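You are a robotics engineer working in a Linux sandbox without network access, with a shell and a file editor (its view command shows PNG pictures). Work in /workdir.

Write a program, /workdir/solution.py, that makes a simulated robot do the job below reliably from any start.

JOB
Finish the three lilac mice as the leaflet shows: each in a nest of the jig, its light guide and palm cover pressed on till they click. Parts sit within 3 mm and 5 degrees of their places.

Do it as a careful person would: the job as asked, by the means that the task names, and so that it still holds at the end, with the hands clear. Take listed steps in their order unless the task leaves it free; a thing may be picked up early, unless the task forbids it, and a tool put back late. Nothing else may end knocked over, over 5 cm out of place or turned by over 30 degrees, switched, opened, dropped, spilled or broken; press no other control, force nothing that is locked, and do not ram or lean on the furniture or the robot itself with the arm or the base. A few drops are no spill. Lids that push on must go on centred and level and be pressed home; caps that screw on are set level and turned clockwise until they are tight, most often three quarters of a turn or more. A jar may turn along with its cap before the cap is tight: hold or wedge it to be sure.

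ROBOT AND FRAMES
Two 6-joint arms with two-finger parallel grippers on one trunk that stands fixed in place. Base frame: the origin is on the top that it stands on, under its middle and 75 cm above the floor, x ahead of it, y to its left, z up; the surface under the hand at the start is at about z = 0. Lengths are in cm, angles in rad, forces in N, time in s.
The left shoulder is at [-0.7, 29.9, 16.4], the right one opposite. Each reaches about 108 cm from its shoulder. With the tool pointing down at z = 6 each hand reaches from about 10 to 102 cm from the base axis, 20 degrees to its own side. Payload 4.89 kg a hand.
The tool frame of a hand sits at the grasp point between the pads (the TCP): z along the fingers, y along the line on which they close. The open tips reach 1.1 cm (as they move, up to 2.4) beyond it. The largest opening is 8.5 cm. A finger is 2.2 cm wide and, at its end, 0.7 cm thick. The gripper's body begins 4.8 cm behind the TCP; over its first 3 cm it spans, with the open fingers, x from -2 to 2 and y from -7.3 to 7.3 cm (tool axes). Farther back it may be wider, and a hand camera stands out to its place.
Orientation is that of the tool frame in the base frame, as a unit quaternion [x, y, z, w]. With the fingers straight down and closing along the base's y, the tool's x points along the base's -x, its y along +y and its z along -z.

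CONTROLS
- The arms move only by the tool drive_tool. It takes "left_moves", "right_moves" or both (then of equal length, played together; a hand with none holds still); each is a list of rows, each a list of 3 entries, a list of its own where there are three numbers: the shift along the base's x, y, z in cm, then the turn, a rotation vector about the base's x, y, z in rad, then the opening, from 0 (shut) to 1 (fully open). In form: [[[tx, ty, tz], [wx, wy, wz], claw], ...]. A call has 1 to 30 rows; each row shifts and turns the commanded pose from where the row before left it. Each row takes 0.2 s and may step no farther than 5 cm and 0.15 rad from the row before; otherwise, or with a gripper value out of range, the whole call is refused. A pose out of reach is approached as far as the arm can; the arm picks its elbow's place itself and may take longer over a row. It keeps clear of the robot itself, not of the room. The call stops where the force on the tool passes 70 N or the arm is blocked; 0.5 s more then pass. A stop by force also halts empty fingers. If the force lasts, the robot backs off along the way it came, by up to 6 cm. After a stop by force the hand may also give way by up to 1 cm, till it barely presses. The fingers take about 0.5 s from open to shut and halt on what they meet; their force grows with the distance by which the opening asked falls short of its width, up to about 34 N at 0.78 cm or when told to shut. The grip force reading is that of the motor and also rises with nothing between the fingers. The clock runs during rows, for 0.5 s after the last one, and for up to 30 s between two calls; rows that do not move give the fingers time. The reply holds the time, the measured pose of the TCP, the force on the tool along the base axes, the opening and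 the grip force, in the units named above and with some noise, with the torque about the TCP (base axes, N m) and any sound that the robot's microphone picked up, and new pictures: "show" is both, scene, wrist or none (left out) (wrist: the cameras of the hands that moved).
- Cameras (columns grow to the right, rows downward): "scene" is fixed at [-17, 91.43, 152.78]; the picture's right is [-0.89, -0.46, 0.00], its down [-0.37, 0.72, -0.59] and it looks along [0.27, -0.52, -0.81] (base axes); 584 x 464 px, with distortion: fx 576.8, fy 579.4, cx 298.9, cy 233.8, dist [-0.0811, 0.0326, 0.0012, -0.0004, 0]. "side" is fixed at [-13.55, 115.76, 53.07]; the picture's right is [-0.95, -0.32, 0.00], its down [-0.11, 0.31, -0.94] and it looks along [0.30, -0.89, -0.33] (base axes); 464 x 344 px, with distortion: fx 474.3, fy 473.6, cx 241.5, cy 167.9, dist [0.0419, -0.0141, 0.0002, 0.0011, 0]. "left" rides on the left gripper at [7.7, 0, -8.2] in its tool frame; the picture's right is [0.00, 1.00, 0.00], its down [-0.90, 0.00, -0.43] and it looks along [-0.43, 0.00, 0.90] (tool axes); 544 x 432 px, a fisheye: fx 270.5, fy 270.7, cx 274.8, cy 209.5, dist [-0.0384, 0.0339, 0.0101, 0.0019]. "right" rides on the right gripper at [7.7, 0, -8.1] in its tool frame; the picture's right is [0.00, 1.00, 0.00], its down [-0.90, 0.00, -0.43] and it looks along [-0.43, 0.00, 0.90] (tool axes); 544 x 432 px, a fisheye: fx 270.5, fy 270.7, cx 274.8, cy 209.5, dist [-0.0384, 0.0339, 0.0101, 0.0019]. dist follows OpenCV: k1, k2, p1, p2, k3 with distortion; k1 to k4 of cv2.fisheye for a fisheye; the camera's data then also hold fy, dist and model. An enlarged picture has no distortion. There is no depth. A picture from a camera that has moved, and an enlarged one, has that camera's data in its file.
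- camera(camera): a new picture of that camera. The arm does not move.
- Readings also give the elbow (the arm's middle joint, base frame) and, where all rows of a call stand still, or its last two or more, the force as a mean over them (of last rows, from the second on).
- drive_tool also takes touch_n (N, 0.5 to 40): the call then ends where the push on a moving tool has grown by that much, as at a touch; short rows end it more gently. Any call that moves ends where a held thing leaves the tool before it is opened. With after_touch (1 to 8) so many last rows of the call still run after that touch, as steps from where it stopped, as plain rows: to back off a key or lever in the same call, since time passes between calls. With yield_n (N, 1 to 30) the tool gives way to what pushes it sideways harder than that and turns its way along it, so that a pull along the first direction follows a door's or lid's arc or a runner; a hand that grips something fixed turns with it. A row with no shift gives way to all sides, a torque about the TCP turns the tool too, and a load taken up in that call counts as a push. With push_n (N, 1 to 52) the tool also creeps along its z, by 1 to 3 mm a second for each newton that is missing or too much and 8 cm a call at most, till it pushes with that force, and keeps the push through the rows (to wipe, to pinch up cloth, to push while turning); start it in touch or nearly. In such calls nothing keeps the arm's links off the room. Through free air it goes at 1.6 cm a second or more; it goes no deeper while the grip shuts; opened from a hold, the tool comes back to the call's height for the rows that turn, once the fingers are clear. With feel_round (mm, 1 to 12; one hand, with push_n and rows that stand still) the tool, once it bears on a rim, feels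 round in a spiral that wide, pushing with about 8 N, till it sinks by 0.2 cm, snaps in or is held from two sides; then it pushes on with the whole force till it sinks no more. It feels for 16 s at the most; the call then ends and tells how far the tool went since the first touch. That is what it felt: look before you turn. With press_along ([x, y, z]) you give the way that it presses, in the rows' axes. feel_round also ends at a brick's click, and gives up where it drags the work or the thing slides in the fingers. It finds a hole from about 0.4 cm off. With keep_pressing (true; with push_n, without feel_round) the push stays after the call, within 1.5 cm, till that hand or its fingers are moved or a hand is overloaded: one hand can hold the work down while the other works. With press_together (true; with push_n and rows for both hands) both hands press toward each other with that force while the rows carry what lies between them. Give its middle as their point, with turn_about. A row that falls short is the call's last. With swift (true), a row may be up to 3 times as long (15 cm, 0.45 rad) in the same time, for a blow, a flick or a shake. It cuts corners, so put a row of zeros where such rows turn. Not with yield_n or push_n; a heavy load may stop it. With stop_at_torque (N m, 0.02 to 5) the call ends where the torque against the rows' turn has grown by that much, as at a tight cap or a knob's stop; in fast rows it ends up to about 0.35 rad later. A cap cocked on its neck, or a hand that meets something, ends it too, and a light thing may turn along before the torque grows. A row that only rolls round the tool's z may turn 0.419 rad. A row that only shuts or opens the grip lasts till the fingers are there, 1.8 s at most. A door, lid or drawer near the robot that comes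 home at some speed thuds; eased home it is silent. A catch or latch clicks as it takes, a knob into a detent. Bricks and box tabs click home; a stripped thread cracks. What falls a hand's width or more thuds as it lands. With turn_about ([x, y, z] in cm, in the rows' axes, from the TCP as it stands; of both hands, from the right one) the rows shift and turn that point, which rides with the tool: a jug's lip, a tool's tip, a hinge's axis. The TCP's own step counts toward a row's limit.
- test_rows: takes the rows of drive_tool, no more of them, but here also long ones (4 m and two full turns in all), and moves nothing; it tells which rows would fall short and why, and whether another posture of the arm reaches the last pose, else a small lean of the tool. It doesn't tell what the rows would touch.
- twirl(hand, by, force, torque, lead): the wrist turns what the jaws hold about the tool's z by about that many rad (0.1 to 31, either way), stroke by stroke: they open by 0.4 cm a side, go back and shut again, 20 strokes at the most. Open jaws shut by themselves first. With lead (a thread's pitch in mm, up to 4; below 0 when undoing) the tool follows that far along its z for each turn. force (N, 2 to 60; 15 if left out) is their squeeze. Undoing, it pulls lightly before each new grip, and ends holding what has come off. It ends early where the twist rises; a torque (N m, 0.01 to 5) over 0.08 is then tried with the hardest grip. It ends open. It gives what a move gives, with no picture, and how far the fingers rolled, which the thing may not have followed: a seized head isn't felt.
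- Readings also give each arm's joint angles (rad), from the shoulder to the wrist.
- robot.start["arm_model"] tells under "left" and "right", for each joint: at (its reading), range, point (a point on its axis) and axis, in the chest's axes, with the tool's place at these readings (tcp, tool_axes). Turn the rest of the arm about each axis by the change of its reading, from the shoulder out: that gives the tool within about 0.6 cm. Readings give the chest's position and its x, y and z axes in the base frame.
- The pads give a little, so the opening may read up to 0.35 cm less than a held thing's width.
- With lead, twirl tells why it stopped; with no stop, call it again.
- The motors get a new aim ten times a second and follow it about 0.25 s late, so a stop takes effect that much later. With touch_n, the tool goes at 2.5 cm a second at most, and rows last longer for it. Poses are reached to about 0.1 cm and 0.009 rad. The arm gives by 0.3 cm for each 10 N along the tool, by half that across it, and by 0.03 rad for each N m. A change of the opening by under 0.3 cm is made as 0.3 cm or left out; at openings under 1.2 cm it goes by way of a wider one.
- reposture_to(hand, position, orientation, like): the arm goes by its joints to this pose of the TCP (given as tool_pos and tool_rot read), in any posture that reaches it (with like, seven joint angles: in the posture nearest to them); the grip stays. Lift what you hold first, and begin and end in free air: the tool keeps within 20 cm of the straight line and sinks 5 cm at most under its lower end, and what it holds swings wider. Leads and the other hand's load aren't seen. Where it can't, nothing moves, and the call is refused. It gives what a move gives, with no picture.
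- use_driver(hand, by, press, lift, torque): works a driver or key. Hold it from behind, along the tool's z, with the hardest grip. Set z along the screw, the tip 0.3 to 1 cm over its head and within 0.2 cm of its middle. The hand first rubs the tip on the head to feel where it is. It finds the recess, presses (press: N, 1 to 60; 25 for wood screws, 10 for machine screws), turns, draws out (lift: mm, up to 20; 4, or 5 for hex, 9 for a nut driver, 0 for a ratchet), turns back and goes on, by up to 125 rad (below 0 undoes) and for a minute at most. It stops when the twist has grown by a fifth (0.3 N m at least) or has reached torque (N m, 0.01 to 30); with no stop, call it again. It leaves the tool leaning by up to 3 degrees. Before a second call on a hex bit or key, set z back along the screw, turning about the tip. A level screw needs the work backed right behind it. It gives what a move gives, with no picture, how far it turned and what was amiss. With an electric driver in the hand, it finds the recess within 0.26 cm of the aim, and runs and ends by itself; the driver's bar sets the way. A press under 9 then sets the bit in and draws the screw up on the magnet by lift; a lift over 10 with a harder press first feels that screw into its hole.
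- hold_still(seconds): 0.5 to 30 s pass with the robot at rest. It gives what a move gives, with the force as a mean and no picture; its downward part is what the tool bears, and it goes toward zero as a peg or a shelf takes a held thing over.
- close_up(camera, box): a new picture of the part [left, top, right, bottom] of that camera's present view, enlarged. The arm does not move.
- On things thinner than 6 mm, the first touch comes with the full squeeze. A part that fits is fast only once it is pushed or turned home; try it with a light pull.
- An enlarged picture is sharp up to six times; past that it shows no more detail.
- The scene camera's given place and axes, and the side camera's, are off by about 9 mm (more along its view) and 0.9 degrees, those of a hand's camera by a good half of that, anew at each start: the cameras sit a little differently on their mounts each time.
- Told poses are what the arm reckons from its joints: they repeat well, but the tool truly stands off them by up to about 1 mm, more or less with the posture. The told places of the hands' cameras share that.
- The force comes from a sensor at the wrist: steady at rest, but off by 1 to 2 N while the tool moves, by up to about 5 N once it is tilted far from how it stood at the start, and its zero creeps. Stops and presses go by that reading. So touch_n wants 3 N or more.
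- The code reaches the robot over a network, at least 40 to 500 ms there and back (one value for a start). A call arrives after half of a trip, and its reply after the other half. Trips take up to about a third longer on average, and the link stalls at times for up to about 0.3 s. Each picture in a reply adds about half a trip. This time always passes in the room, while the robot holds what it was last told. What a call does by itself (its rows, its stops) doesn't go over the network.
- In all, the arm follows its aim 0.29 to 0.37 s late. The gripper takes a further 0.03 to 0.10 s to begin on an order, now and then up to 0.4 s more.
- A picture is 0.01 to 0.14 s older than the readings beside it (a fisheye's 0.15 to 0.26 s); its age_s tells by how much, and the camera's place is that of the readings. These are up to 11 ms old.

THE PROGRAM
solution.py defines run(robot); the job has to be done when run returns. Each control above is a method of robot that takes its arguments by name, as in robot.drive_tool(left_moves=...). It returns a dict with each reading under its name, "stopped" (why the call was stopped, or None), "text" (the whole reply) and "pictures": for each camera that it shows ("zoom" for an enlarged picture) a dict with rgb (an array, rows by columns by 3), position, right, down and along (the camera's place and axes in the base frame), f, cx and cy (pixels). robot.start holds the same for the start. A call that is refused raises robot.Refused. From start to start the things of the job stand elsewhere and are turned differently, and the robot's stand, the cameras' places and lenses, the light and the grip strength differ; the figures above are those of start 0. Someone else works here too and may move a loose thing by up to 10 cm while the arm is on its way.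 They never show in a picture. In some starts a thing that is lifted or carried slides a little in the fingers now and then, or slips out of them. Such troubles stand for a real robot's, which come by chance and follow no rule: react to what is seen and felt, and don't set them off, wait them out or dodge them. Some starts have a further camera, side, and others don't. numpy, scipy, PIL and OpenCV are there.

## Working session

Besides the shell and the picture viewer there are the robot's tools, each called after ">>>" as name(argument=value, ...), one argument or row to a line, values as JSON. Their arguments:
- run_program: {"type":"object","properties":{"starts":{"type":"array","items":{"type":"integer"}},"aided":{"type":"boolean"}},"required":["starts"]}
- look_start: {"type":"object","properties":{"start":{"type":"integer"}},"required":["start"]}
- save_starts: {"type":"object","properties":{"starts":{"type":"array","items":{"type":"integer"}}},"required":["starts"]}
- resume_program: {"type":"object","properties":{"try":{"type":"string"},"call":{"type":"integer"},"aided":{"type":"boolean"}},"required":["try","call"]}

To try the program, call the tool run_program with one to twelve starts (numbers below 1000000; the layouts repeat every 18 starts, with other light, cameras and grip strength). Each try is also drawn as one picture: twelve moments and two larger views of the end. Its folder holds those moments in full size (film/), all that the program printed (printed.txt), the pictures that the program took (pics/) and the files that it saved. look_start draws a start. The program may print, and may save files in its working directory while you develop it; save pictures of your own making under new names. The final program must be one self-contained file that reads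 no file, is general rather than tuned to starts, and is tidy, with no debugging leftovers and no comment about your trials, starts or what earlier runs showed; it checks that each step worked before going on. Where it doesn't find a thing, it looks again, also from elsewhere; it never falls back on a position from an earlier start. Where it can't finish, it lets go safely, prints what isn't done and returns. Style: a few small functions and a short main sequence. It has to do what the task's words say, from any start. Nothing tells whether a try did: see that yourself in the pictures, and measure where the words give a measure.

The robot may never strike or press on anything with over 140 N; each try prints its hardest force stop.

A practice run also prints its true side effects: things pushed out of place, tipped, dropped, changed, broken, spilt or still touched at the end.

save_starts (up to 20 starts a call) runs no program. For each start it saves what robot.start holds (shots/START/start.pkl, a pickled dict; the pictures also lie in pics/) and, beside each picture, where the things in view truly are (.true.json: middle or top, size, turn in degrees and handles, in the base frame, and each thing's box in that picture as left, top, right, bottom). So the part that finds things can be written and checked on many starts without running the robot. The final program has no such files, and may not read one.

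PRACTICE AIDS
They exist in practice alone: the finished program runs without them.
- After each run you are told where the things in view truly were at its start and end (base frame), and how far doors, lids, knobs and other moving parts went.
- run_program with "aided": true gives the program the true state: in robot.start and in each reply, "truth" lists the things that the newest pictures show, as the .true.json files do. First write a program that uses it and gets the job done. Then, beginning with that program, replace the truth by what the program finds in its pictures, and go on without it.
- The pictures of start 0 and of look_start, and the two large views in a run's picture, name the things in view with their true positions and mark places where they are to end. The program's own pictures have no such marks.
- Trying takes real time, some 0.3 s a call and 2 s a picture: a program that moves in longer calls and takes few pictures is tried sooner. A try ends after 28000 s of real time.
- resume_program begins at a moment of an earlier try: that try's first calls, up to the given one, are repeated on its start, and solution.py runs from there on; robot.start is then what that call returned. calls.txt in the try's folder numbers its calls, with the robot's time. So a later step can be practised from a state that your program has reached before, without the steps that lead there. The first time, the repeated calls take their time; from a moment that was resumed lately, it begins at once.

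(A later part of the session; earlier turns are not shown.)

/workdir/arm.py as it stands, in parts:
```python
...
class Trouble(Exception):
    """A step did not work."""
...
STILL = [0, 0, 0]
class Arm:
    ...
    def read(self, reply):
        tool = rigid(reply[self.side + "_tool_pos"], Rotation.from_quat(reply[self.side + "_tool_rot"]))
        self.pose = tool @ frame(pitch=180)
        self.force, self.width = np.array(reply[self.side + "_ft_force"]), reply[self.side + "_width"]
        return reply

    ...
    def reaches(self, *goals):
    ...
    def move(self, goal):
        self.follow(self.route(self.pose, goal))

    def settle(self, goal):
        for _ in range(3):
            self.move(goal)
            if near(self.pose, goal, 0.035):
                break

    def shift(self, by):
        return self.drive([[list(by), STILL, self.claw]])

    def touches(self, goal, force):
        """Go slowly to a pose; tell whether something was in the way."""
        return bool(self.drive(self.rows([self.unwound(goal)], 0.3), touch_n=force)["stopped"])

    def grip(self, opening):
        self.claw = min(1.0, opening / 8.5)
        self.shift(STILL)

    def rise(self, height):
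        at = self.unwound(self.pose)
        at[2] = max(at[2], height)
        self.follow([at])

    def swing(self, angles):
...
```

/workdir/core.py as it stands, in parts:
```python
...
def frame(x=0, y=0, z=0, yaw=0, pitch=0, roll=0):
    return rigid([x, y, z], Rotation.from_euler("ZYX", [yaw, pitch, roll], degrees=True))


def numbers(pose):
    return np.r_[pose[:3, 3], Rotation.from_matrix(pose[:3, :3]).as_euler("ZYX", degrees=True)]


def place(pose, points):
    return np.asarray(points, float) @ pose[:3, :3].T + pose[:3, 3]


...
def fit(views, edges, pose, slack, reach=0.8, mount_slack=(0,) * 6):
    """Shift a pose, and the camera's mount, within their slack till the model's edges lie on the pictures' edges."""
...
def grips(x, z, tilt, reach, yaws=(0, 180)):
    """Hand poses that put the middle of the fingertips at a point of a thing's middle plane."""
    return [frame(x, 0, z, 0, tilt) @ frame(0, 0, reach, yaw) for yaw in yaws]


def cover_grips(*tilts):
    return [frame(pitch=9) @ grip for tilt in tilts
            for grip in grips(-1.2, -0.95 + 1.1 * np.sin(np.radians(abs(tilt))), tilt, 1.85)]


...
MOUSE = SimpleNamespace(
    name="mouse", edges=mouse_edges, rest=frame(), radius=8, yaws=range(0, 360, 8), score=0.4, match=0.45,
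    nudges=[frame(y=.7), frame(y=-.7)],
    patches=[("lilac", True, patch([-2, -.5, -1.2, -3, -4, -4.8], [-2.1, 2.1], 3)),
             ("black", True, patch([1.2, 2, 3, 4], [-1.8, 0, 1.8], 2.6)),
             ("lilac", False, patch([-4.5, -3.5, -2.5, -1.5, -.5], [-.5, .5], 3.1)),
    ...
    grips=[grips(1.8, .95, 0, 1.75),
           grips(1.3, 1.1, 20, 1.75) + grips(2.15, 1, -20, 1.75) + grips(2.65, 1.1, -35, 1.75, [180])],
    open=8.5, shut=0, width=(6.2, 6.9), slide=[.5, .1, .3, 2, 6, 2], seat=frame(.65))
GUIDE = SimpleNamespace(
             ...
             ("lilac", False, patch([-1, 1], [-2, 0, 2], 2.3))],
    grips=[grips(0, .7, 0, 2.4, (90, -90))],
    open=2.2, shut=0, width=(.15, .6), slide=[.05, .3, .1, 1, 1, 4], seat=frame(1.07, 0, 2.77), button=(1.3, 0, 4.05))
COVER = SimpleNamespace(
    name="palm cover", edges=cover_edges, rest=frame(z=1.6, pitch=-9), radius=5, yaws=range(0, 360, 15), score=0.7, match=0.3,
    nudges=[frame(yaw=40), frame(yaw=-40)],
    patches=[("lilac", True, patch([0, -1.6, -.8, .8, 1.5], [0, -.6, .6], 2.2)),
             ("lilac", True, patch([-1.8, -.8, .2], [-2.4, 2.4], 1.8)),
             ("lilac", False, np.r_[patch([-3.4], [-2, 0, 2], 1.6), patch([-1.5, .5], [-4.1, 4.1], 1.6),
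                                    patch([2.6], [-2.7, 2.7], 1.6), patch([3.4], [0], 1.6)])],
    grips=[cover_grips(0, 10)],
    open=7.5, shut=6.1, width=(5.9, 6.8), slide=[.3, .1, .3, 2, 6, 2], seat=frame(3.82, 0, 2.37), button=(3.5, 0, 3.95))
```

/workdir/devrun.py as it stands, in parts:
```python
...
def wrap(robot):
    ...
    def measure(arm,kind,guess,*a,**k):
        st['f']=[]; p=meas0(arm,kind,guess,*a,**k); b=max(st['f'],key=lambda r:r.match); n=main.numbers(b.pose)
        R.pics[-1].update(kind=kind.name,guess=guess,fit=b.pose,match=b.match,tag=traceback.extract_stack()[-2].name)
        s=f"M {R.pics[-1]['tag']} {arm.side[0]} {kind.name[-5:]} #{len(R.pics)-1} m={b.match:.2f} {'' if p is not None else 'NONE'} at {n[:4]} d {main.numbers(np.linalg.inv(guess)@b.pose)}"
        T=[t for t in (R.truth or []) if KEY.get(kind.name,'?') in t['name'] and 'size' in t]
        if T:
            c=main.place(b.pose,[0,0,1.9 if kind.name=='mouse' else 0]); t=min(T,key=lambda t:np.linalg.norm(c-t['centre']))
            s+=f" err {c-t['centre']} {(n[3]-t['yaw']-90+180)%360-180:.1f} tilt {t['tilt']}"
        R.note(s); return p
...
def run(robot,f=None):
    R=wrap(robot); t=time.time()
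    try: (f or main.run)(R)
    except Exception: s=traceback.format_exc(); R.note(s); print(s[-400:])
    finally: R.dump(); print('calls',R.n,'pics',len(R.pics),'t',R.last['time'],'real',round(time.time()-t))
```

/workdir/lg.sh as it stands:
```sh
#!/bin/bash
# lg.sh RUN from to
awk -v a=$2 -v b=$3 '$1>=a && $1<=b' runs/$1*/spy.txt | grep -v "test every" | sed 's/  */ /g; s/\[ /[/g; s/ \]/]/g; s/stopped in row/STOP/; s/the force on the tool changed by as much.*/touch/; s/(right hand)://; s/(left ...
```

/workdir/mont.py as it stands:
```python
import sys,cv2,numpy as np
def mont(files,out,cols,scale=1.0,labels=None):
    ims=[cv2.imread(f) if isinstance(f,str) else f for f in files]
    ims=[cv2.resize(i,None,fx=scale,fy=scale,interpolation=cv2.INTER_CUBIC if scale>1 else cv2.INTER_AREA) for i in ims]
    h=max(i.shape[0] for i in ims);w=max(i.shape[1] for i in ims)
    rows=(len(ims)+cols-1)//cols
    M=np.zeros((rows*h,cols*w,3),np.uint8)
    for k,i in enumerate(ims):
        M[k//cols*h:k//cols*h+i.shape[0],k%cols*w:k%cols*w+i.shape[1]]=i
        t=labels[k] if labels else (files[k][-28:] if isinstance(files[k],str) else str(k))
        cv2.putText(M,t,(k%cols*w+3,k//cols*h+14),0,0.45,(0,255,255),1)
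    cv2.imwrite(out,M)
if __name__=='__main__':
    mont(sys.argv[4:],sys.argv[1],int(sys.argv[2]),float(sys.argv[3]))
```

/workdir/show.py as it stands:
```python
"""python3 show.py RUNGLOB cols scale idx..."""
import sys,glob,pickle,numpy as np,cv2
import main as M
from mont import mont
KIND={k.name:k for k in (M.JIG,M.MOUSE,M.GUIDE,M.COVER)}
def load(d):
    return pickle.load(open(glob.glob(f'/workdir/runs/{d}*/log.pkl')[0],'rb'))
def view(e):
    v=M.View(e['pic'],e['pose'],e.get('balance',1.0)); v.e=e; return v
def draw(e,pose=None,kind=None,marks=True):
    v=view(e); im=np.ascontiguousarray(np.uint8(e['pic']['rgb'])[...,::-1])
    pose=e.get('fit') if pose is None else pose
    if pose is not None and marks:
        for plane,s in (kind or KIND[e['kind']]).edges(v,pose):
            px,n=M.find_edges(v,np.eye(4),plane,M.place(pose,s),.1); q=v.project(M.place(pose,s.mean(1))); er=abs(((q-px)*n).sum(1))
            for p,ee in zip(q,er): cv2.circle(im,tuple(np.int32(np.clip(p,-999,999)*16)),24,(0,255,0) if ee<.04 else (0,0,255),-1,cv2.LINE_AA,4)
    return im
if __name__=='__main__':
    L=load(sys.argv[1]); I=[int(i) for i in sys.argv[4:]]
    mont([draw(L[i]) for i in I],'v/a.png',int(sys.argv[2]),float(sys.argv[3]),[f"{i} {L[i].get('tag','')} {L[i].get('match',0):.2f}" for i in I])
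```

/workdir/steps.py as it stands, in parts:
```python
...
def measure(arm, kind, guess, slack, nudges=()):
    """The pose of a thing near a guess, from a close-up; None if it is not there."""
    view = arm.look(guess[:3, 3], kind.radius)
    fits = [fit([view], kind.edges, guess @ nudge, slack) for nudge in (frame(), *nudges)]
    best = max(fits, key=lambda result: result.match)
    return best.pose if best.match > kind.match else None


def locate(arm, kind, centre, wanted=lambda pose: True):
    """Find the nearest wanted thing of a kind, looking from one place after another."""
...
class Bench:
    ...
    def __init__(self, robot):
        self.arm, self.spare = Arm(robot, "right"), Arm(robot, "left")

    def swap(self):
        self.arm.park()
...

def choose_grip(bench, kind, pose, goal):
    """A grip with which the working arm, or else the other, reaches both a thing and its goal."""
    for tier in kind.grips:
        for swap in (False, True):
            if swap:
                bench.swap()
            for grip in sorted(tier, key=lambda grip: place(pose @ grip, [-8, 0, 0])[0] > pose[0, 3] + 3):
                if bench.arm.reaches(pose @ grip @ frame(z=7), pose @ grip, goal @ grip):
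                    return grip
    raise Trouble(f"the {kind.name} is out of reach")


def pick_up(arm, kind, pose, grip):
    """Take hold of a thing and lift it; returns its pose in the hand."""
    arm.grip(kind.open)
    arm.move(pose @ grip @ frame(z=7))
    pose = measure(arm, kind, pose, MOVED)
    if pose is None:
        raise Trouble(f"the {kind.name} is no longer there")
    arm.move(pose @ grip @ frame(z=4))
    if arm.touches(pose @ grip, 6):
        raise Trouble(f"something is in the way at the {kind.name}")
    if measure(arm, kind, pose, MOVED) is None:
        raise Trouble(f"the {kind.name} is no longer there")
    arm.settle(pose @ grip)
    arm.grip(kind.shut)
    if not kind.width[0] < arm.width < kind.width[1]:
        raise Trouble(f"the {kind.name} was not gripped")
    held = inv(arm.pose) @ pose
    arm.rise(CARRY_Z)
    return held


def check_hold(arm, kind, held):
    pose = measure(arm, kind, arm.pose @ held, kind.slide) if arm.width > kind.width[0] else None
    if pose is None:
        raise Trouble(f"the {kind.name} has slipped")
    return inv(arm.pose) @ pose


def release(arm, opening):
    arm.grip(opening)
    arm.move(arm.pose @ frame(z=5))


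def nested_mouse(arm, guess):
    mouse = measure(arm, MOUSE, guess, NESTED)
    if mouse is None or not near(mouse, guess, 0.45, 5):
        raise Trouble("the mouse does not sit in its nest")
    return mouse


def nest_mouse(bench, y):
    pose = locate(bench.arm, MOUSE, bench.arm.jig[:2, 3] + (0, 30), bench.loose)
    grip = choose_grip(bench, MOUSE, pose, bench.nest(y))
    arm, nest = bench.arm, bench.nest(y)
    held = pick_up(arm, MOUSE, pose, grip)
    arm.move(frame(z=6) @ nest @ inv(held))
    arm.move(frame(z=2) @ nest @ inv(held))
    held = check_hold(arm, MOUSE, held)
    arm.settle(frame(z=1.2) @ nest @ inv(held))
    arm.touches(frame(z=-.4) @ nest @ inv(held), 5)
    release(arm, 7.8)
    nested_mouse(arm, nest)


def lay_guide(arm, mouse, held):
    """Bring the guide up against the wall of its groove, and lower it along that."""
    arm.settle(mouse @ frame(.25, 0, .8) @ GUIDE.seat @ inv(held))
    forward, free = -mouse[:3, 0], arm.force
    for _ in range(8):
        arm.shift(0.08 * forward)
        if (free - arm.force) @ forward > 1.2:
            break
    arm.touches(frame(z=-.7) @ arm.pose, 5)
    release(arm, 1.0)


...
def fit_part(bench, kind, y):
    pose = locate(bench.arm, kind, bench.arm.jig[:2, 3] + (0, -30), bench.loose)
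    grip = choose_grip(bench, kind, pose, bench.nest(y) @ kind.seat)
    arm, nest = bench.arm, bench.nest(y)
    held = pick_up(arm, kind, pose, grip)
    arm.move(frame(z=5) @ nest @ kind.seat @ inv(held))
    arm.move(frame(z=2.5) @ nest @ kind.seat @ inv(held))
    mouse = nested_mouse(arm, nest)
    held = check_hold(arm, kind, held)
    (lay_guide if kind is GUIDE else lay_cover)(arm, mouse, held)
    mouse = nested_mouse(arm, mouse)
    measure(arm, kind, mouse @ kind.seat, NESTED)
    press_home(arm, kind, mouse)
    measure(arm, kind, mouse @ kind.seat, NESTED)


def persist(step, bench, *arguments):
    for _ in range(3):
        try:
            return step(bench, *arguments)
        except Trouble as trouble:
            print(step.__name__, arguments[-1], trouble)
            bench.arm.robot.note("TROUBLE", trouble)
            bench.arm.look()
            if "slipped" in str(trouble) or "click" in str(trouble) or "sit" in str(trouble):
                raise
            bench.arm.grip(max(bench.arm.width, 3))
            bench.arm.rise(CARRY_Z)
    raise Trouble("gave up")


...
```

```bash
cd /workdir && sed -i 's/| cut -c1-\${4:-150}/| sed "s,stops so far: [0-9]*\\, the hardest at [0-9]* N,," | cut -c1-${4:-150}/' lg.sh; ./lg.sh 020_start0 400 408; echo; ./lg.sh 020_start8 178 187; echo; ./lg.sh 020_start8 340 353; echo;  ./lg.sh 020_start8 379 392; echo; grep -hE " w 6\.[0-4].* g " runs/020_start{0,1,15}/spy.txt | awk '{printf "%s/%s ", $(NF-2),$NF}' | cut -c1-900
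```

```text
400 r 4 t 781.8 p [41.17, -0.04, 8.05] F [0.1, 0.6, 0.6] w 0.0 g 24.8 
401 r 4 t 783.6 p [41.2, -0.08, 7.85] F [0.3, 0.7, 0.6] w 0.0 g 25.5 
402 r 4 t 785.4 p [41.18, -0.07, 7.68] F [0.6, 0.9, 0.4] w 0.0 g 25.2 
403 r 4 t 787.3 p [41.18, -0.04, 7.47] F [0.3, 0.5, 3.7] w 0.0 g 24.0 
404 r 4 t 789.0 p [41.15, -0.05, 7.45] F [0.5, 0.6, 7.0] w 0.0 g 23.9 
405 r 4 t 790.8 p [41.24, -0.03, 7.41] F [-0.9, -0.4, 14.6] w 0.0 g 23.9 
406 r 4 t 792.2 p [41.19, 0.03, 7.36] F [0.7, -0.4, 2.3] w 0.0 g 23.9 heard: snap  STOP 3  the force on the tool passed its limit at 70 N (the reading
407 r 4 t 794.0 p [41.19, 0.03, 11.3] F [0.3, 0.7, 0.2] w 0.0 g 25.7 
408 M fit_part r cover #85 m=0.99 at [41.54 0.05 3.55 -0.46] d [0.07 0.11 0.04 -0.21 -0.09 -0.01] err [0.14 0.05 0.15] 0.5 tilt 0

178 r 4 t 353.7 p [33.81, 15.1, 8.19] F [0.4, -0.2, 0.1] w 0.0 g 29.2 
179 r 4 t 355.4 p [33.84, 15.11, 7.99] F [0.5, 0.2, 0.5] w 0.0 g 29.5 
180 r 4 t 357.1 p [33.84, 15.1, 7.68] F [0.3, -0.1, 0.0] w 0.0 g 29.7 
181 r 4 t 358.9 p [33.84, 15.1, 7.49] F [0.2, -0.3, 1.0] w 0.0 g 29.1 
182 r 4 t 360.6 p [33.85, 15.13, 7.45] F [-0.3, -0.7, 6.3] w 0.0 g 26.3 
183 r 4 t 362.3 p [33.86, 15.14, 7.42] F [-0.6, -0.4, 10.8] w 0.0 g 26.2 
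184 r 4 t 364.0 p [33.86, 15.15, 7.4] F [-1.5, -1.4, 15.6] w 0.0 g 26.5 
185 r 4 t 365.4 p [33.84, 15.19, 7.38] F [-0.1, -0.4, 1.1] w 0.0 g 28.9 heard: snap  STOP 3  the force on the tool passed its limit at 70 N (the readi
186 r 4 t 367.1 p [33.85, 15.24, 11.36] F [-0.1, -0.1, -0.4] w 0.0 g 28.7 
187 M fit_part r guide #41 m=0.83 at [33.69 15.18 3.85 0.31] d [0.05 0.09 -0. 0.3 -0.01 0.] err [-0.01 -0.02 0.05] 0.3 tilt 0

340 r 4 t 633.4 p [22.94, -7.89, 2.42] F [0.6, 0.6, -0.1] w 7.52 g 0.0 
341 r 4 t 635.1 p [23.06, -7.9, 2.56] F [0.0, 0.2, 0.1] w 7.52 g 0.0 
342 r 4 t 637.0 p [23.07, -7.91, 2.53] F [0.2, 0.4, -0.1] w 6.25 g 6.7  STOP 4  the held thing left the tool; the commanded pose is now the measured o
343 r 6 t 639.1 p [23.05, -7.94, 10.5] F [0.2, 0.8, -0.9] w 6.25 g 5.7 
344 r 20 t 644.0 p [35.53, 25.06, 9.54] F [-0.1, 1.1, 0.7] w 6.25 g 5.7 
345 r 4 t 646.4 p [35.52, 25.05, 7.01] F [0.5, 1.0, 0.5] w 6.49 g 14.3 
346 M nested_mouse r mouse #73 m=0.90 at [32.56 25.01 1.04 -0.04] d [-0.1 -0.04 -0.05 -0.13 -0.11 0.01] err [-0.04 0.01 0.04] -0.0 tilt 0
347 M check_hold r cover #74 m=0.82 at [36.49 25.06 5.97 0.14] d [0.03 0.01 0.07 -0.12 0.01 -0.66] err [-0.01 0.06 0.07] 0.1 tilt 1
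348 r 4 t 649.1 p [35.48, 24.96, 5.7] F [-0.2, 0.9, 0.6] w 6.49 g 14.6 
349 r 4 t 650.8 p [35.55, 25.05, 5.68] F [0.1, 0.4, 0.7] w 6.49 g 14.7 
350 r 4 t 652.5 p [35.4, 25.0, 5.58] F [0.6, 0.6, 0.5] w 6.49 g 15.1 
351 r 6 {'touch_n': 5} t 654.7 p [35.45, 25.0, 4.82] F [0.8, 0.7, 0.1] w 6.49 g 15.1 
352 r 4 t 656.6 p [35.45, 25.01, 4.82] F [0.1, 0.8, 0.8] w 7.48 g 0.0 
353 r 5 t 658.5 p [36.25, 24.94, 9.67] F [-0.6, 1.0, -0.1] w 7.48 g 0.0 

379 r 4 t 700.1 p [39.98, -7.21, 6.57] F [0.3, 1.4, 0.6] w 7.52 g 0.0 
380 r 17 {'touch_n': 6} t 704.4 p [39.98, -7.23, 2.45] F [0.5, 0.6, 0.2] w 7.52 g 0.1 
381 M pick_up r cover #81 m=0.95 at [41.15 -7.18 1.64 2.44] d [-0.02 -0.04 -0.02 0.02 0. -0.08] err [-0.05 0.02 0.04] 0.4 tilt 9
382 r 4 t 706.6 p [39.96, -7.2, 2.57] F [0.7, 0.9, 0.2] w 7.52 g 0.1 
383 r 4 t 708.4 p [39.97, -7.21, 2.55] F [0.2, 0.9, 0.1] w 6.4 g 0.0  STOP 4  the held thing left the tool; the commanded pose is now the measured one
384 r 6 t 709.9 p [39.92, -7.27, 10.51] F [0.0, 0.7, -0.4] w 6.31 g 0.0  STOP 5  the held thing left the tool; the commanded pose is now the measured 
384 TROUBLE the right arm was stopped: STOP 5  the held thing left the tool; the commanded pose is now the measured one
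386 r 4 t 712.0 p [39.93, -7.26, 10.5] F [0.3, 0.6, -0.5] w 6.31 g 0.1 
387 r 4 t 713.8 p [39.92, -7.26, 10.5] F [0.2, 0.6, -0.2] w 6.31 g 0.1 
388 r 4 t 715.8 p [39.92, -7.26, 10.5] F [0.3, 0.4, -0.3] w 8.51 g 0.0 
390 r 12 t 719.4 p [31.98, -7.98, 38.04] F [0.7, 1.3, 0.3] w 8.51 g 0.0 
392 M locate r cover #84 m=0.27 NONE at [36.38 -3.7 1.64 -44.82] d [0.32 -0.42 -0.01 -51.98 0.02 0.06] err [0.18 0.1 0.04] 47.2 tilt 9

6.26/3.9 6.26/3.6 6.26/3.5 6.44/10.8 6.44/10.2 6.44/11.0 6.44/11.1 6.44/10.3 6.26/4.3 6.26/4.0 6.26/3.5 6.44/10.4 6.44/10.5 6.44/11.1 6.44/10.5 6.44/10.5 6.23/3.3 6.23/3.1 6.23/2.8 6.4/7.4 6.4/7.1 6.4/7.1 6.4/7.4 6.4/6.7 6.29/4.0 6.29/3.5 6.29/3.5 6.48/8.8 6.48/8.3 6.48/8.4 6.48/8.6 6.48/9.4 6.29/4.0 6.29/3.4 6.29/4.2 6.44/8.3 6.44/8.5 6.44/7.5 6.44/8.5 6.44/8.2 6.23/3.1 6.23/2.7 6.23/2.9 6.4/6.5 6.4/7.0 6.4/6.7 tilt:/1.114] tilt:/1.114] tilt:/1.114] tilt:/1.114] tilt:/1.114] tilt:/1.114] tilt:/1.114] tilt:/1.114] tilt:/1.114] tilt:/1.114] tilt:/1.114] tilt:/1.114] 
```

```bash
cd /workdir && python3 show.py 020_start8 4 0.62 83 84 74 76 && grep -h "passed its limit" runs/020_start0/calls.txt runs/020_start0/printed.txt | head -3; grep -v "test every" runs/020_start15/spy.txt | grep test | cut -c1-170 | head -12
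```

```text
84   test left hand would fall short: row 4, 5, 6, 7, 8 (row 4: the arm would meet the robot's body; short by 9.5 cm and 0.0 rad; another posture of the arm rea
85   test left hand would fall short: row 8, 9, 10, 11, 12 (row 8: the arm would meet the robot's body; short by 5.9 cm and 0.035 rad; another posture of the ar
90   test right hand would fall short: row 6 (row 6: the arm would meet the robot's body; short by 1.8 cm and 0.0 rad; another posture of the arm reaches the la
91   test right hand would fall short: row 10 (row 10: the arm would meet the robot's body; short by 1.8 cm and 0.0 rad; another posture of the arm reaches the 
92   test right hand would fall short: row 6 (row 6: the arm would meet the robot's body; short by 2.3 cm and 0.0 rad; another posture of the arm reaches the la
93   test right hand would fall short: row 6 (row 6: the arm would meet the robot's body; short by 1.2 cm and 0.0 rad; another posture of the arm reaches the la
193   test right hand would fall short: row 6, 7, 8, 9 (row 6: the arm would meet the robot's body; short by 3.9 cm and 0.0 rad; another posture of the arm reach
194   test right hand would fall short: row 6, 7, 8, 9 (row 6: the arm would meet the robot's body; short by 3.9 cm and 0.0 rad; another posture of the arm reach
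243   test left hand would fall short: row 5, 6, 7 (row 5: joint 3 at its end (1 is at the shoulder); short by 3.3 cm and 0.122 rad; no clear posture reaches the
292   test left hand would fall short: row 5, 6, 7 (row 5: joint 3 at its end (1 is at the shoulder); short by 3.5 cm and 0.105 rad; no clear posture reaches the
330   test left hand would fall short: row 3, 4, 5 (row 3: joint 3 at its end (1 is at the shoulder); short by 4.0 cm and 0.017 rad; no clear posture reaches the
371   test left hand would fall short: row 3, 4, 5 (row 3: joint 3 at its end (1 is at the shoulder); short by 3.9 cm and 0.017 rad; no clear posture reaches the
```

View /workdir/v/a.png

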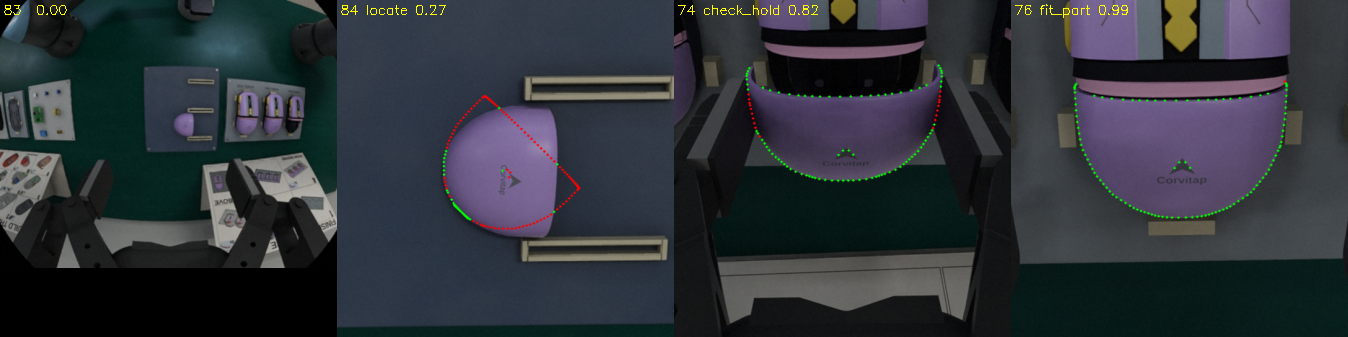

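```bash
cd /workdir && python3 - <<'EOF'
s=open('arm.py').read()
s=s.replace('''        self.force, self.width = np.array(reply[self.side + "_ft_force"]), reply[self.side + "_width"]
''','''        self.force, self.width, self.squeeze = (np.array(reply[self.side + key]) for key in ("_ft_force", "_width", "_grasp_force"))
''')
s=s.replace('''        self.claw = min(1.0, opening / 8.5)
        self.shift(STILL)
''','''        self.claw = min(1.0, opening / 8.5)
        for _ in range(3):
            if not self.shift(STILL)["stopped"]:
                break

    def holds(self, kind):
        return self.squeeze > 1.5 and kind.width[0] < self.width < kind.width[1]
''')
open('arm.py','w').write(s)
s=open('core.py').read()
s=s.replace("nudges=[frame(yaw=40), frame(yaw=-40)],","nudges=[frame(yaw=yaw) for yaw in range(40, 360, 40)],")
s=s.replace("open=7.5, shut=6.1, width=(5.9, 6.8)","open=7.5, shut=5.75, width=(5.6, 6.8)")
s=s.replace("    grips=[cover_grips(0, 10)],\n","    grips=[cover_grips(0, 10)], steep=[cover_grips(20, -15, 30, -30, 40)],\n")
s=s.replace("    grips=[grips(0, .7, 0, 2.4, (90, -90))],\n","    grips=[grips(0, .7, 0, 2.4, (90, -90))], steep=[],\n")
s=s.replace("grips(2.65, 1.1, -35, 1.75, [180])],\n","grips(2.65, 1.1, -35, 1.75, [180])], steep=[],\n")
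s=s.replace("score=0.7, match=0.3,","score=0.7, match=0.55,")
open('core.py','w').write(s)
s=open('steps.py').read()
s=s.replace('''    best = max(fits, key=lambda result: result.match)
''','''    best = fit([view], kind.edges, max(fits, key=lambda result: result.match).pose, slack) if nudges else fits[0]
''')
s=s.replace('''        self.arm, self.spare = Arm(robot, "right"), Arm(robot, "left")
''','''        self.arm, self.spare = Arm(robot, "right"), Arm(robot, "left")
        self.vacated = {}
''')
i,j=s.index('def choose_grip'),s.index('def pick_up')
s=s[:i]+'''def choose_grip(bench, tiers, pose, goal):
    """A grip with which the working arm, or else the other, reaches both a thing and its goal."""
    for tier in tiers:
        for swap in (False, True):
            if swap:
                bench.swap()
            for grip in sorted(tier, key=lambda grip: place(pose @ grip, [-8, 0, 0])[0] > pose[0, 3] + 3):
                if bench.arm.reaches(pose @ grip @ frame(z=7), pose @ grip, goal @ grip):
                    return grip
    return None


def fetch(bench, kind, centre, goal):
    """Find a loose thing and pick it up. One that lies too near the robot is first shifted to a vacated place."""
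    pose = locate(bench.arm, kind, bench.arm.jig[:2, 3] + centre, bench.loose)
    grip = choose_grip(bench, kind.grips, pose, goal)
    spot = bench.vacated.setdefault(kind.name, pose)
    if grip is None:
        grip = choose_grip(bench, kind.steep, pose, spot)
        if grip is None:
            raise Trouble(f"the {kind.name} is out of reach")
        set_down(bench.arm, kind, pick_up(bench.arm, kind, pose, grip), spot)
        return fetch(bench, kind, centre, goal)
    return pick_up(bench.arm, kind, pose, grip)


def set_down(arm, kind, held, goal):
    arm.move(frame(z=6) @ goal @ inv(held))
    arm.move(frame(z=2) @ goal @ inv(held))
    held = check_hold(arm, kind, held)
    arm.settle(frame(z=1.2) @ goal @ inv(held))
    arm.touches(frame(z=-.3) @ goal @ inv(held), 5)
    release(arm, min(kind.open, 7.8))


'''+s[j:]
s=s.replace("    if not kind.width[0] < arm.width < kind.width[1]:\n","    if not arm.holds(kind):\n").replace("if arm.width > kind.width[0] else None","if arm.holds(kind) else None")
i,j=s.index('def nest_mouse'),s.index('def lay_guide')
s=s[:i]+'''def nest_mouse(bench, y):
    held = fetch(bench, MOUSE, (0, 30), bench.nest(y))
    set_down(bench.arm, MOUSE, held, bench.nest(y))
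    nested_mouse(bench.arm, bench.nest(y))


'''+s[j:]
s=s.replace('''    pose = locate(bench.arm, kind, bench.arm.jig[:2, 3] + (0, -30), bench.loose)
    grip = choose_grip(bench, kind, pose, bench.nest(y) @ kind.seat)
    arm, nest = bench.arm, bench.nest(y)
    held = pick_up(arm, kind, pose, grip)
''','''    held = fetch(bench, kind, (0, -30), bench.nest(y) @ kind.seat)
    arm, nest = bench.arm, bench.nest(y)
''')
s=s.replace('''            if "slipped" in str(trouble) or "click" in str(trouble) or "sit" in str(trouble):
''','''            if "click" in str(trouble) or "sit" in str(trouble) or (bench.arm.squeeze > 1.5 and bench.arm.width > .1):
''')
open('steps.py','w').write(s)
s=open('devrun.py').read()
s=s.replace("b=max(st['f'],key=lambda r:r.match)","b=st['f'][-1]").replace("print(s[-400:])","print(s[-80:])")
open('devrun.py','w').write(s)
EOF
cat core.py arm.py steps.py > main.py && python3 - <<'EOF'
from show import *
L=load('020_start8'); e=L[84]
class A: 
    def look(s,*a): return view(e)
print(M.numbers(M.measure(A(),M.COVER,e['guess'],M.LYING,M.COVER.nudges)).round(2))
EOF
python3 -m pyflakes main.py 2>/dev/null | head
```

```text
[ 36.12  -3.83   1.24 -90.66   0.98   9.06]
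```

```bash
cd /workdir && sed -i 's/nudges=\[frame(yaw=yaw) for yaw in range(40, 360, 40)\],/nudges=[frame(pitch=9) @ frame(yaw=yaw, pitch=-9) for yaw in range(40, 360, 40)],/' core.py && cat core.py arm.py steps.py > main.py && python3 - <<'EOF'
from show import *
L=load('020_start8'); e=L[84]
class A: 
    def look(s,*a): return view(e)
print(M.numbers(M.measure(A(),M.COVER,e['guess'],M.LYING,M.COVER.nudges)).round(2))
EOF
```

```text
[ 36.18  -3.63   1.51 -92.26  -9.17   2.69]
```

>>> run_program(
  starts=[2,3,4,5,6,7,9,10,11,13,15,17],
  aided=true,
)

```text
start 2: the program ran to its end; ended at 735 s after 403 calls; force stops 0; side effects: none; picture: runs/021_start2/film.png
truly, at the start (base frame, cm): bare lilac mouse middle [13.8, 1.0, 1.9], turned -28.0 degrees; bare lilac mouse middle [30.1, 35.3, 1.9], turned -69.0 degrees; bare lilac mouse middle [49.9, 48.2, 1.9], turned 154.0 degrees; pink light guide middle [28.8, -23.8, 1.6], turned -90.0 degrees; lilac palm cover middle [29.3, -33.8, 1.6], turned -95.0 degrees; pink light guide middle [37.0, -23.8, 1.6], turned -90.0 degrees; lilac palm cover middle [36.9, -34.3, 1.6], turned -87.0 degrees; pink light guide middle [45.2, -23.8, 1.6], turned -90.0 degrees; lilac palm cover middle [45.9, -33.3, 1.6], turned -92.0 degrees; leaflet middle [65.5, -10.6, 13.3], turned -96.0 degrees; yellow scroll wheel middle [36.0, -69.5, 1.8], turned -90.0 degrees; brass weight middle [43.0, -70.0, 0.8], turned -90.0 degrees; blue click switch middle [29.5, -68.5, 1.6], turned -90.0 degrees
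truly, at the end (base frame, cm): bare lilac mouse middle [37.6, 10.0, 2.9], turned -89.0 degrees; bare lilac mouse middle [37.6, -10.1, 2.9], turned -90.0 degrees; bare lilac mouse middle [37.6, 0.0, 2.9], turned -89.0 degrees; pink light guide middle [38.6, 10.0, 3.8], turned -89.0 degrees; lilac palm cover middle [41.4, 0.0, 3.4], turned -89.0 degrees; pink light guide middle [38.6, -10.1, 3.8], turned -89.0 degrees; lilac palm cover middle [41.4, -10.1, 3.4], turned -89.0 degrees; pink light guide middle [38.6, 0.0, 3.8], turned -90.0 degrees; lilac palm cover middle [41.4, 10.1, 3.4], turned -90.0 degrees; yellow speed button middle [36.6, 10.0, 4.4], slid to -0.0 (shut 0.0, open 0.1); left mouse button middle [34.9, 8.2, 3.7], turned to -0.0 degrees (shut 0.0, open 1.0); right mouse button middle [34.9, 11.8, 3.7], turned to -0.0 degrees (shut 0.0, open 1.0); yellow thumb button middle [36.4, 6.9, 3.2], slid to -0.0 (shut 0.0, open 0.1); scroll wheel middle [34.1, 10.0, 3.4], turned to 0.0 degrees (shut 0.0, open 360.0); yellow speed button middle [36.6, 0.0, 4.4], slid to -0.0 (shut 0.0, open 0.1); right mouse button middle [34.9, 1.8, 3.7], turned to -0.0 degrees (shut 0.0, open 1.0)
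truly, parts that move: yellow speed button slides from 0 (shut) to 1 (open) mm: -0 at the start, -0 to -0 on the way, -0 at the end; left mouse button turns from 0 (shut) to 1 (open) degrees: -0 at the start, -0 to -0 on the way, -0 at the end; right mouse button turns from 0 (shut) to 1 (open) degrees: -0 at the start, -0 to -0 on the way, -0 at the end; yellow thumb button slides from 0 (shut) to 1 (open) mm: -0 at the start, -0 to -0 on the way, -0 at the end; scroll wheel turns from 0 (shut) to 360 (open) degrees: -0 at the start, -0 to -0 on the way, 0 at the end; left mouse button turns from 0 (shut) to 1 (open) degrees: -0 at the start, -0 to -0 on the way, -0 at the end; left mouse button turns from 0 (shut) to 1 (open) degrees: -0 at the start, -0 to -0 on the way, -0 at the end; scroll wheel turns from 0 (shut) to 360 (open) degrees: -0 at the start, -0 to -0 on the way, -0 at the end
calls 403 pics 86 t 734.7 real 1200

start 3: the program ran to its end; ended at 682 s after 428 calls; force stops 1, the hardest at 70 N; side effects: none; picture: runs/021_start3/film.png
truly, at the start (base frame, cm): bare lilac mouse middle [21.3, 15.9, 1.9], turned -54.0 degrees; bare lilac mouse middle [24.4, 29.7, 1.9], turned -86.0 degrees; bare lilac mouse middle [44.5, 42.4, 1.9], turned -91.0 degrees; pink light guide middle [23.8, -28.8, 1.6], turned -90.0 degrees; lilac palm cover middle [23.7, -39.3, 1.6], turned -95.0 degrees; pink light guide middle [32.0, -28.8, 1.6], turned -90.0 degrees; lilac palm cover middle [32.2, -39.0, 1.6], turned -92.0 degrees; pink light guide middle [40.2, -28.8, 1.6], turned -90.0 degrees; lilac palm cover middle [40.5, -38.0, 1.6], turned -76.0 degrees; leaflet middle [55.9, 6.8, 13.3], turned -90.0 degrees; yellow thumb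 button middle [22.1, 12.6, 2.2], slid to -0.0 (shut 0.0, open 0.1); yellow speed button middle [20.5, 15.3, 3.4], slid to -0.0 (shut 0.0, open 0.1); left mouse button middle [20.2, 12.8, 2.7], turned to -0.0 degrees (shut 0.0, open 1.0); scroll wheel middle [18.5, 13.8, 2.4], turned to -0.0 degrees (shut 0.0, open 360.0); right mouse button middle [18.1, 15.8, 2.7], turned to -0.0 degrees (shut 0.0, open 1.0); brass weight middle [38.0, -75.0, 0.8], turned -90.0 degrees
truly, at the end (base frame, cm): bare lilac mouse middle [32.6, -4.9, 2.9], turned -90.0 degrees; bare lilac mouse middle [32.6, -14.9, 2.9], turned -90.0 degrees; bare lilac mouse middle [32.6, 4.9, 2.9], turned -90.0 degrees; pink light guide middle [33.6, -4.9, 3.8], turned -90.0 degrees; lilac palm cover middle [39.7, 5.0, 2.3], turned -89.0 degrees; pink light guide middle [33.6, -14.9, 3.8], turned -91.0 degrees; lilac palm cover middle [36.4, -14.9, 3.4], turned -91.0 degrees; pink light guide middle [33.6, 4.9, 3.8], turned -90.0 degrees; lilac palm cover middle [36.4, -4.9, 3.4], turned -90.0 degrees; yellow speed button middle [31.6, 4.9, 4.4], slid to -0.0 (shut 0.0, open 0.1); yellow thumb button middle [31.3, 1.8, 3.2], slid to -0.0 (shut 0.0, open 0.1); left mouse button middle [29.9, 3.0, 3.7], turned to -0.0 degrees (shut 0.0, open 1.0); right mouse button middle [29.9, 6.7, 3.7], turned to -0.0 degrees (shut 0.0, open 1.0); scroll wheel middle [29.1, 4.9, 3.4], turned to -0.0 degrees (shut 0.0, open 360.0); right mouse button middle [29.9, -3.1, 3.7], turned to -0.0 degrees (shut 0.0, open 1.0); yellow speed button middle [31.6, -4.9, 4.4], slid to -0.0 (shut 0.0, open 0.1)
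truly, parts that move: yellow thumb button slides from 0 (shut) to 1 (open) mm: -0 at the start, -0 to -0 on the way, -0 at the end; yellow speed button slides from 0 (shut) to 1 (open) mm: -0 at the start, -0 to -0 on the way, -0 at the end; left mouse button turns from 0 (shut) to 1 (open) degrees: -0 at the start, -0 to -0 on the way, -0 at the end; scroll wheel turns from 0 (shut) to 360 (open) degrees: -0 at the start, -0 to -0 on the way, -0 at the end; right mouse button turns from 0 (shut) to 1 (open) degrees: -0 at the start, -0 to -0 on the way, -0 at the end; right mouse button turns from 0 (shut) to 1 (open) degrees: -0 at the start, -0 to -0 on the way, -0 at the end; right mouse button turns from 0 (shut) to 1 (open) degrees: -0 at the start, -0 to -0 on the way, -0 at the end; left mouse button turns from 0 (shut) to 1 (open) degrees: -0 at the start, -0 to -0 on the way, -0 at the end
fit_part 10 the palm cover did not click
le(f"the {kind.name} did not click")
main.Trouble: the palm cover did not click

calls 428 pics 86 t 682.4 real 1132

start 4: the program ran to its end; ended at 344 s after 182 calls; force stops 1, the hardest at 70 N; side effects: none; picture: runs/021_start4/film.png
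truly, at the start (base frame, cm): bare lilac mouse middle [30.3, 33.0, 1.9], turned -107.0 degrees; bare lilac mouse middle [13.9, 3.5, 1.9], turned 29.0 degrees; bare lilac mouse middle [38.4, 47.7, 1.9], turned -143.0 degrees; pink light guide middle [28.8, -23.8, 1.6], turned -90.0 degrees; lilac palm cover middle [28.7, -34.3, 1.6], turned -95.0 degrees; pink light guide middle [37.0, -23.8, 1.6], turned -90.0 degrees; lilac palm cover middle [36.8, -34.5, 1.6], turned -89.0 degrees; pink light guide middle [45.2, -23.8, 1.6], turned -90.0 degrees; lilac palm cover middle [44.5, -33.2, 1.6], turned -87.0 degrees; leaflet middle [65.6, 0.2, 13.3], turned -88.0 degrees; yellow speed button middle [29.4, 33.2, 3.4], slid to -0.0 (shut 0.0, open 0.1); yellow thumb button middle [28.2, 30.4, 2.2], slid to -0.0 (shut 0.0, open 0.1); left mouse button middle [27.2, 32.0, 2.7], turned to -0.0 degrees (shut 0.0, open 1.0); right mouse button middle [28.3, 35.5, 2.7], turned to -0.0 degrees (shut 0.0, open 1.0); scroll wheel middle [27.0, 34.0, 2.4], turned to -0.0 degrees (shut 0.0, open 360.0); yellow speed button middle [37.8, 48.5, 3.4], slid to -0.0 (shut 0.0, open 0.1)
truly, at the end (base frame, cm): bare lilac mouse middle [37.7, -10.1, 2.9], turned -91.0 degrees; bare lilac mouse middle [37.5, 10.0, 2.9], turned -90.0 degrees; bare lilac mouse middle [37.7, 0.0, 2.9], turned -90.0 degrees; pink light guide middle [28.8, -23.8, 1.6], turned -90.0 degrees; lilac palm cover middle [28.7, -34.3, 1.6], turned -95.0 degrees; pink light guide middle [39.0, -9.9, 4.1], turned -91.0 degrees; lilac palm cover middle [36.8, -34.5, 1.6], turned -89.0 degrees; pink light guide middle [45.2, -23.8, 1.6], turned -90.0 degrees; lilac palm cover middle [44.5, -33.2, 1.6], turned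 -87.0 degrees; yellow speed button middle [36.8, -10.1, 4.4], slid to -0.0 (shut 0.0, open 0.1); right mouse button middle [35.1, -8.2, 3.7], turned to -0.0 degrees (shut 0.0, open 1.0); left mouse button middle [35.1, -11.9, 3.7], turned to -0.0 degrees (shut 0.0, open 1.0); yellow thumb button middle [36.5, -13.1, 3.2], slid to -0.0 (shut 0.0, open 0.1); scroll wheel middle [34.3, -10.0, 3.4], turned to 0.0 degrees (shut 0.0, open 360.0); yellow thumb button middle [36.4, -3.1, 3.2], slid to -0.0 (shut 0.0, open 0.1); left mouse button middle [35.0, -1.8, 3.7], turned to -0.0 degrees (shut 0.0, open 1.0)
truly, parts that move: yellow speed button slides from 0 (shut) to 1 (open) mm: -0 at the start, -0 to -0 on the way, -0 at the end; yellow thumb button slides from 0 (shut) to 1 (open) mm: -0 at the start, -0 to -0 on the way, -0 at the end; left mouse button turns from 0 (shut) to 1 (open) degrees: -0 at the start, -0 to -0 on the way, -0 at the end; right mouse button turns from 0 (shut) to 1 (open) degrees: -0 at the start, -0 to -0 on the way, -0 at the end; scroll wheel turns from 0 (shut) to 360 (open) degrees: -0 at the start, -0 to -0 on the way, 0 at the end; right mouse button turns from 0 (shut) to 1 (open) degrees: -0 at the start, -0 to -0 on the way, -0 at the end; right mouse button turns from 0 (shut) to 1 (open) degrees: -0 at the start, -0 to -0 on the way, -0 at the end; left mouse button turns from 0 (shut) to 1 (open) degrees: -0 at the start, -0 to -0 on the way, -0 at the end
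fit_part -10 the light guide did not click
e(f"the {kind.name} did not click")
main.Trouble: the light guide did not click

calls 182 pics 41 t 343.4 real 539

start 5: the program ran to its end; ended at 760 s after 407 calls; force stops 0; side effects: none; picture: runs/021_start5/film.png
truly, at the start (base frame, cm): bare lilac mouse middle [23.6, 20.2, 1.9], turned 101.0 degrees; bare lilac mouse middle [48.1, 22.2, 1.9], turned -77.0 degrees; bare lilac mouse middle [29.8, 38.5, 1.9], turned -84.0 degrees; pink light guide middle [23.8, -23.8, 1.6], turned -90.0 degrees; lilac palm cover middle [22.5, -34.0, 1.6], turned -95.0 degrees; pink light guide middle [32.0, -23.8, 1.6], turned -90.0 degrees; lilac palm cover middle [32.5, -33.3, 1.6], turned -87.0 degrees; pink light guide middle [40.2, -23.8, 1.6], turned -90.0 degrees; lilac palm cover middle [40.7, -34.1, 1.6], turned -83.0 degrees; leaflet middle [59.1, -6.7, 13.3], turned -95.0 degrees; yellow thumb button middle [47.5, 18.9, 2.2], slid to -0.0 (shut 0.0, open 0.1); yellow speed button middle [47.1, 22.0, 3.4], slid to -0.0 (shut 0.0, open 0.1); left mouse button middle [45.9, 19.8, 2.7], turned to -0.0 degrees (shut 0.0, open 1.0); scroll wheel middle [44.7, 21.4, 2.4], turned to -0.0 degrees (shut 0.0, open 360.0); right mouse button middle [45.1, 23.4, 2.7], turned to -0.0 degrees (shut 0.0, open 1.0); right mouse button middle [26.5, 18.9, 2.7], turned to -0.0 degrees (shut 0.0, open 1.0)
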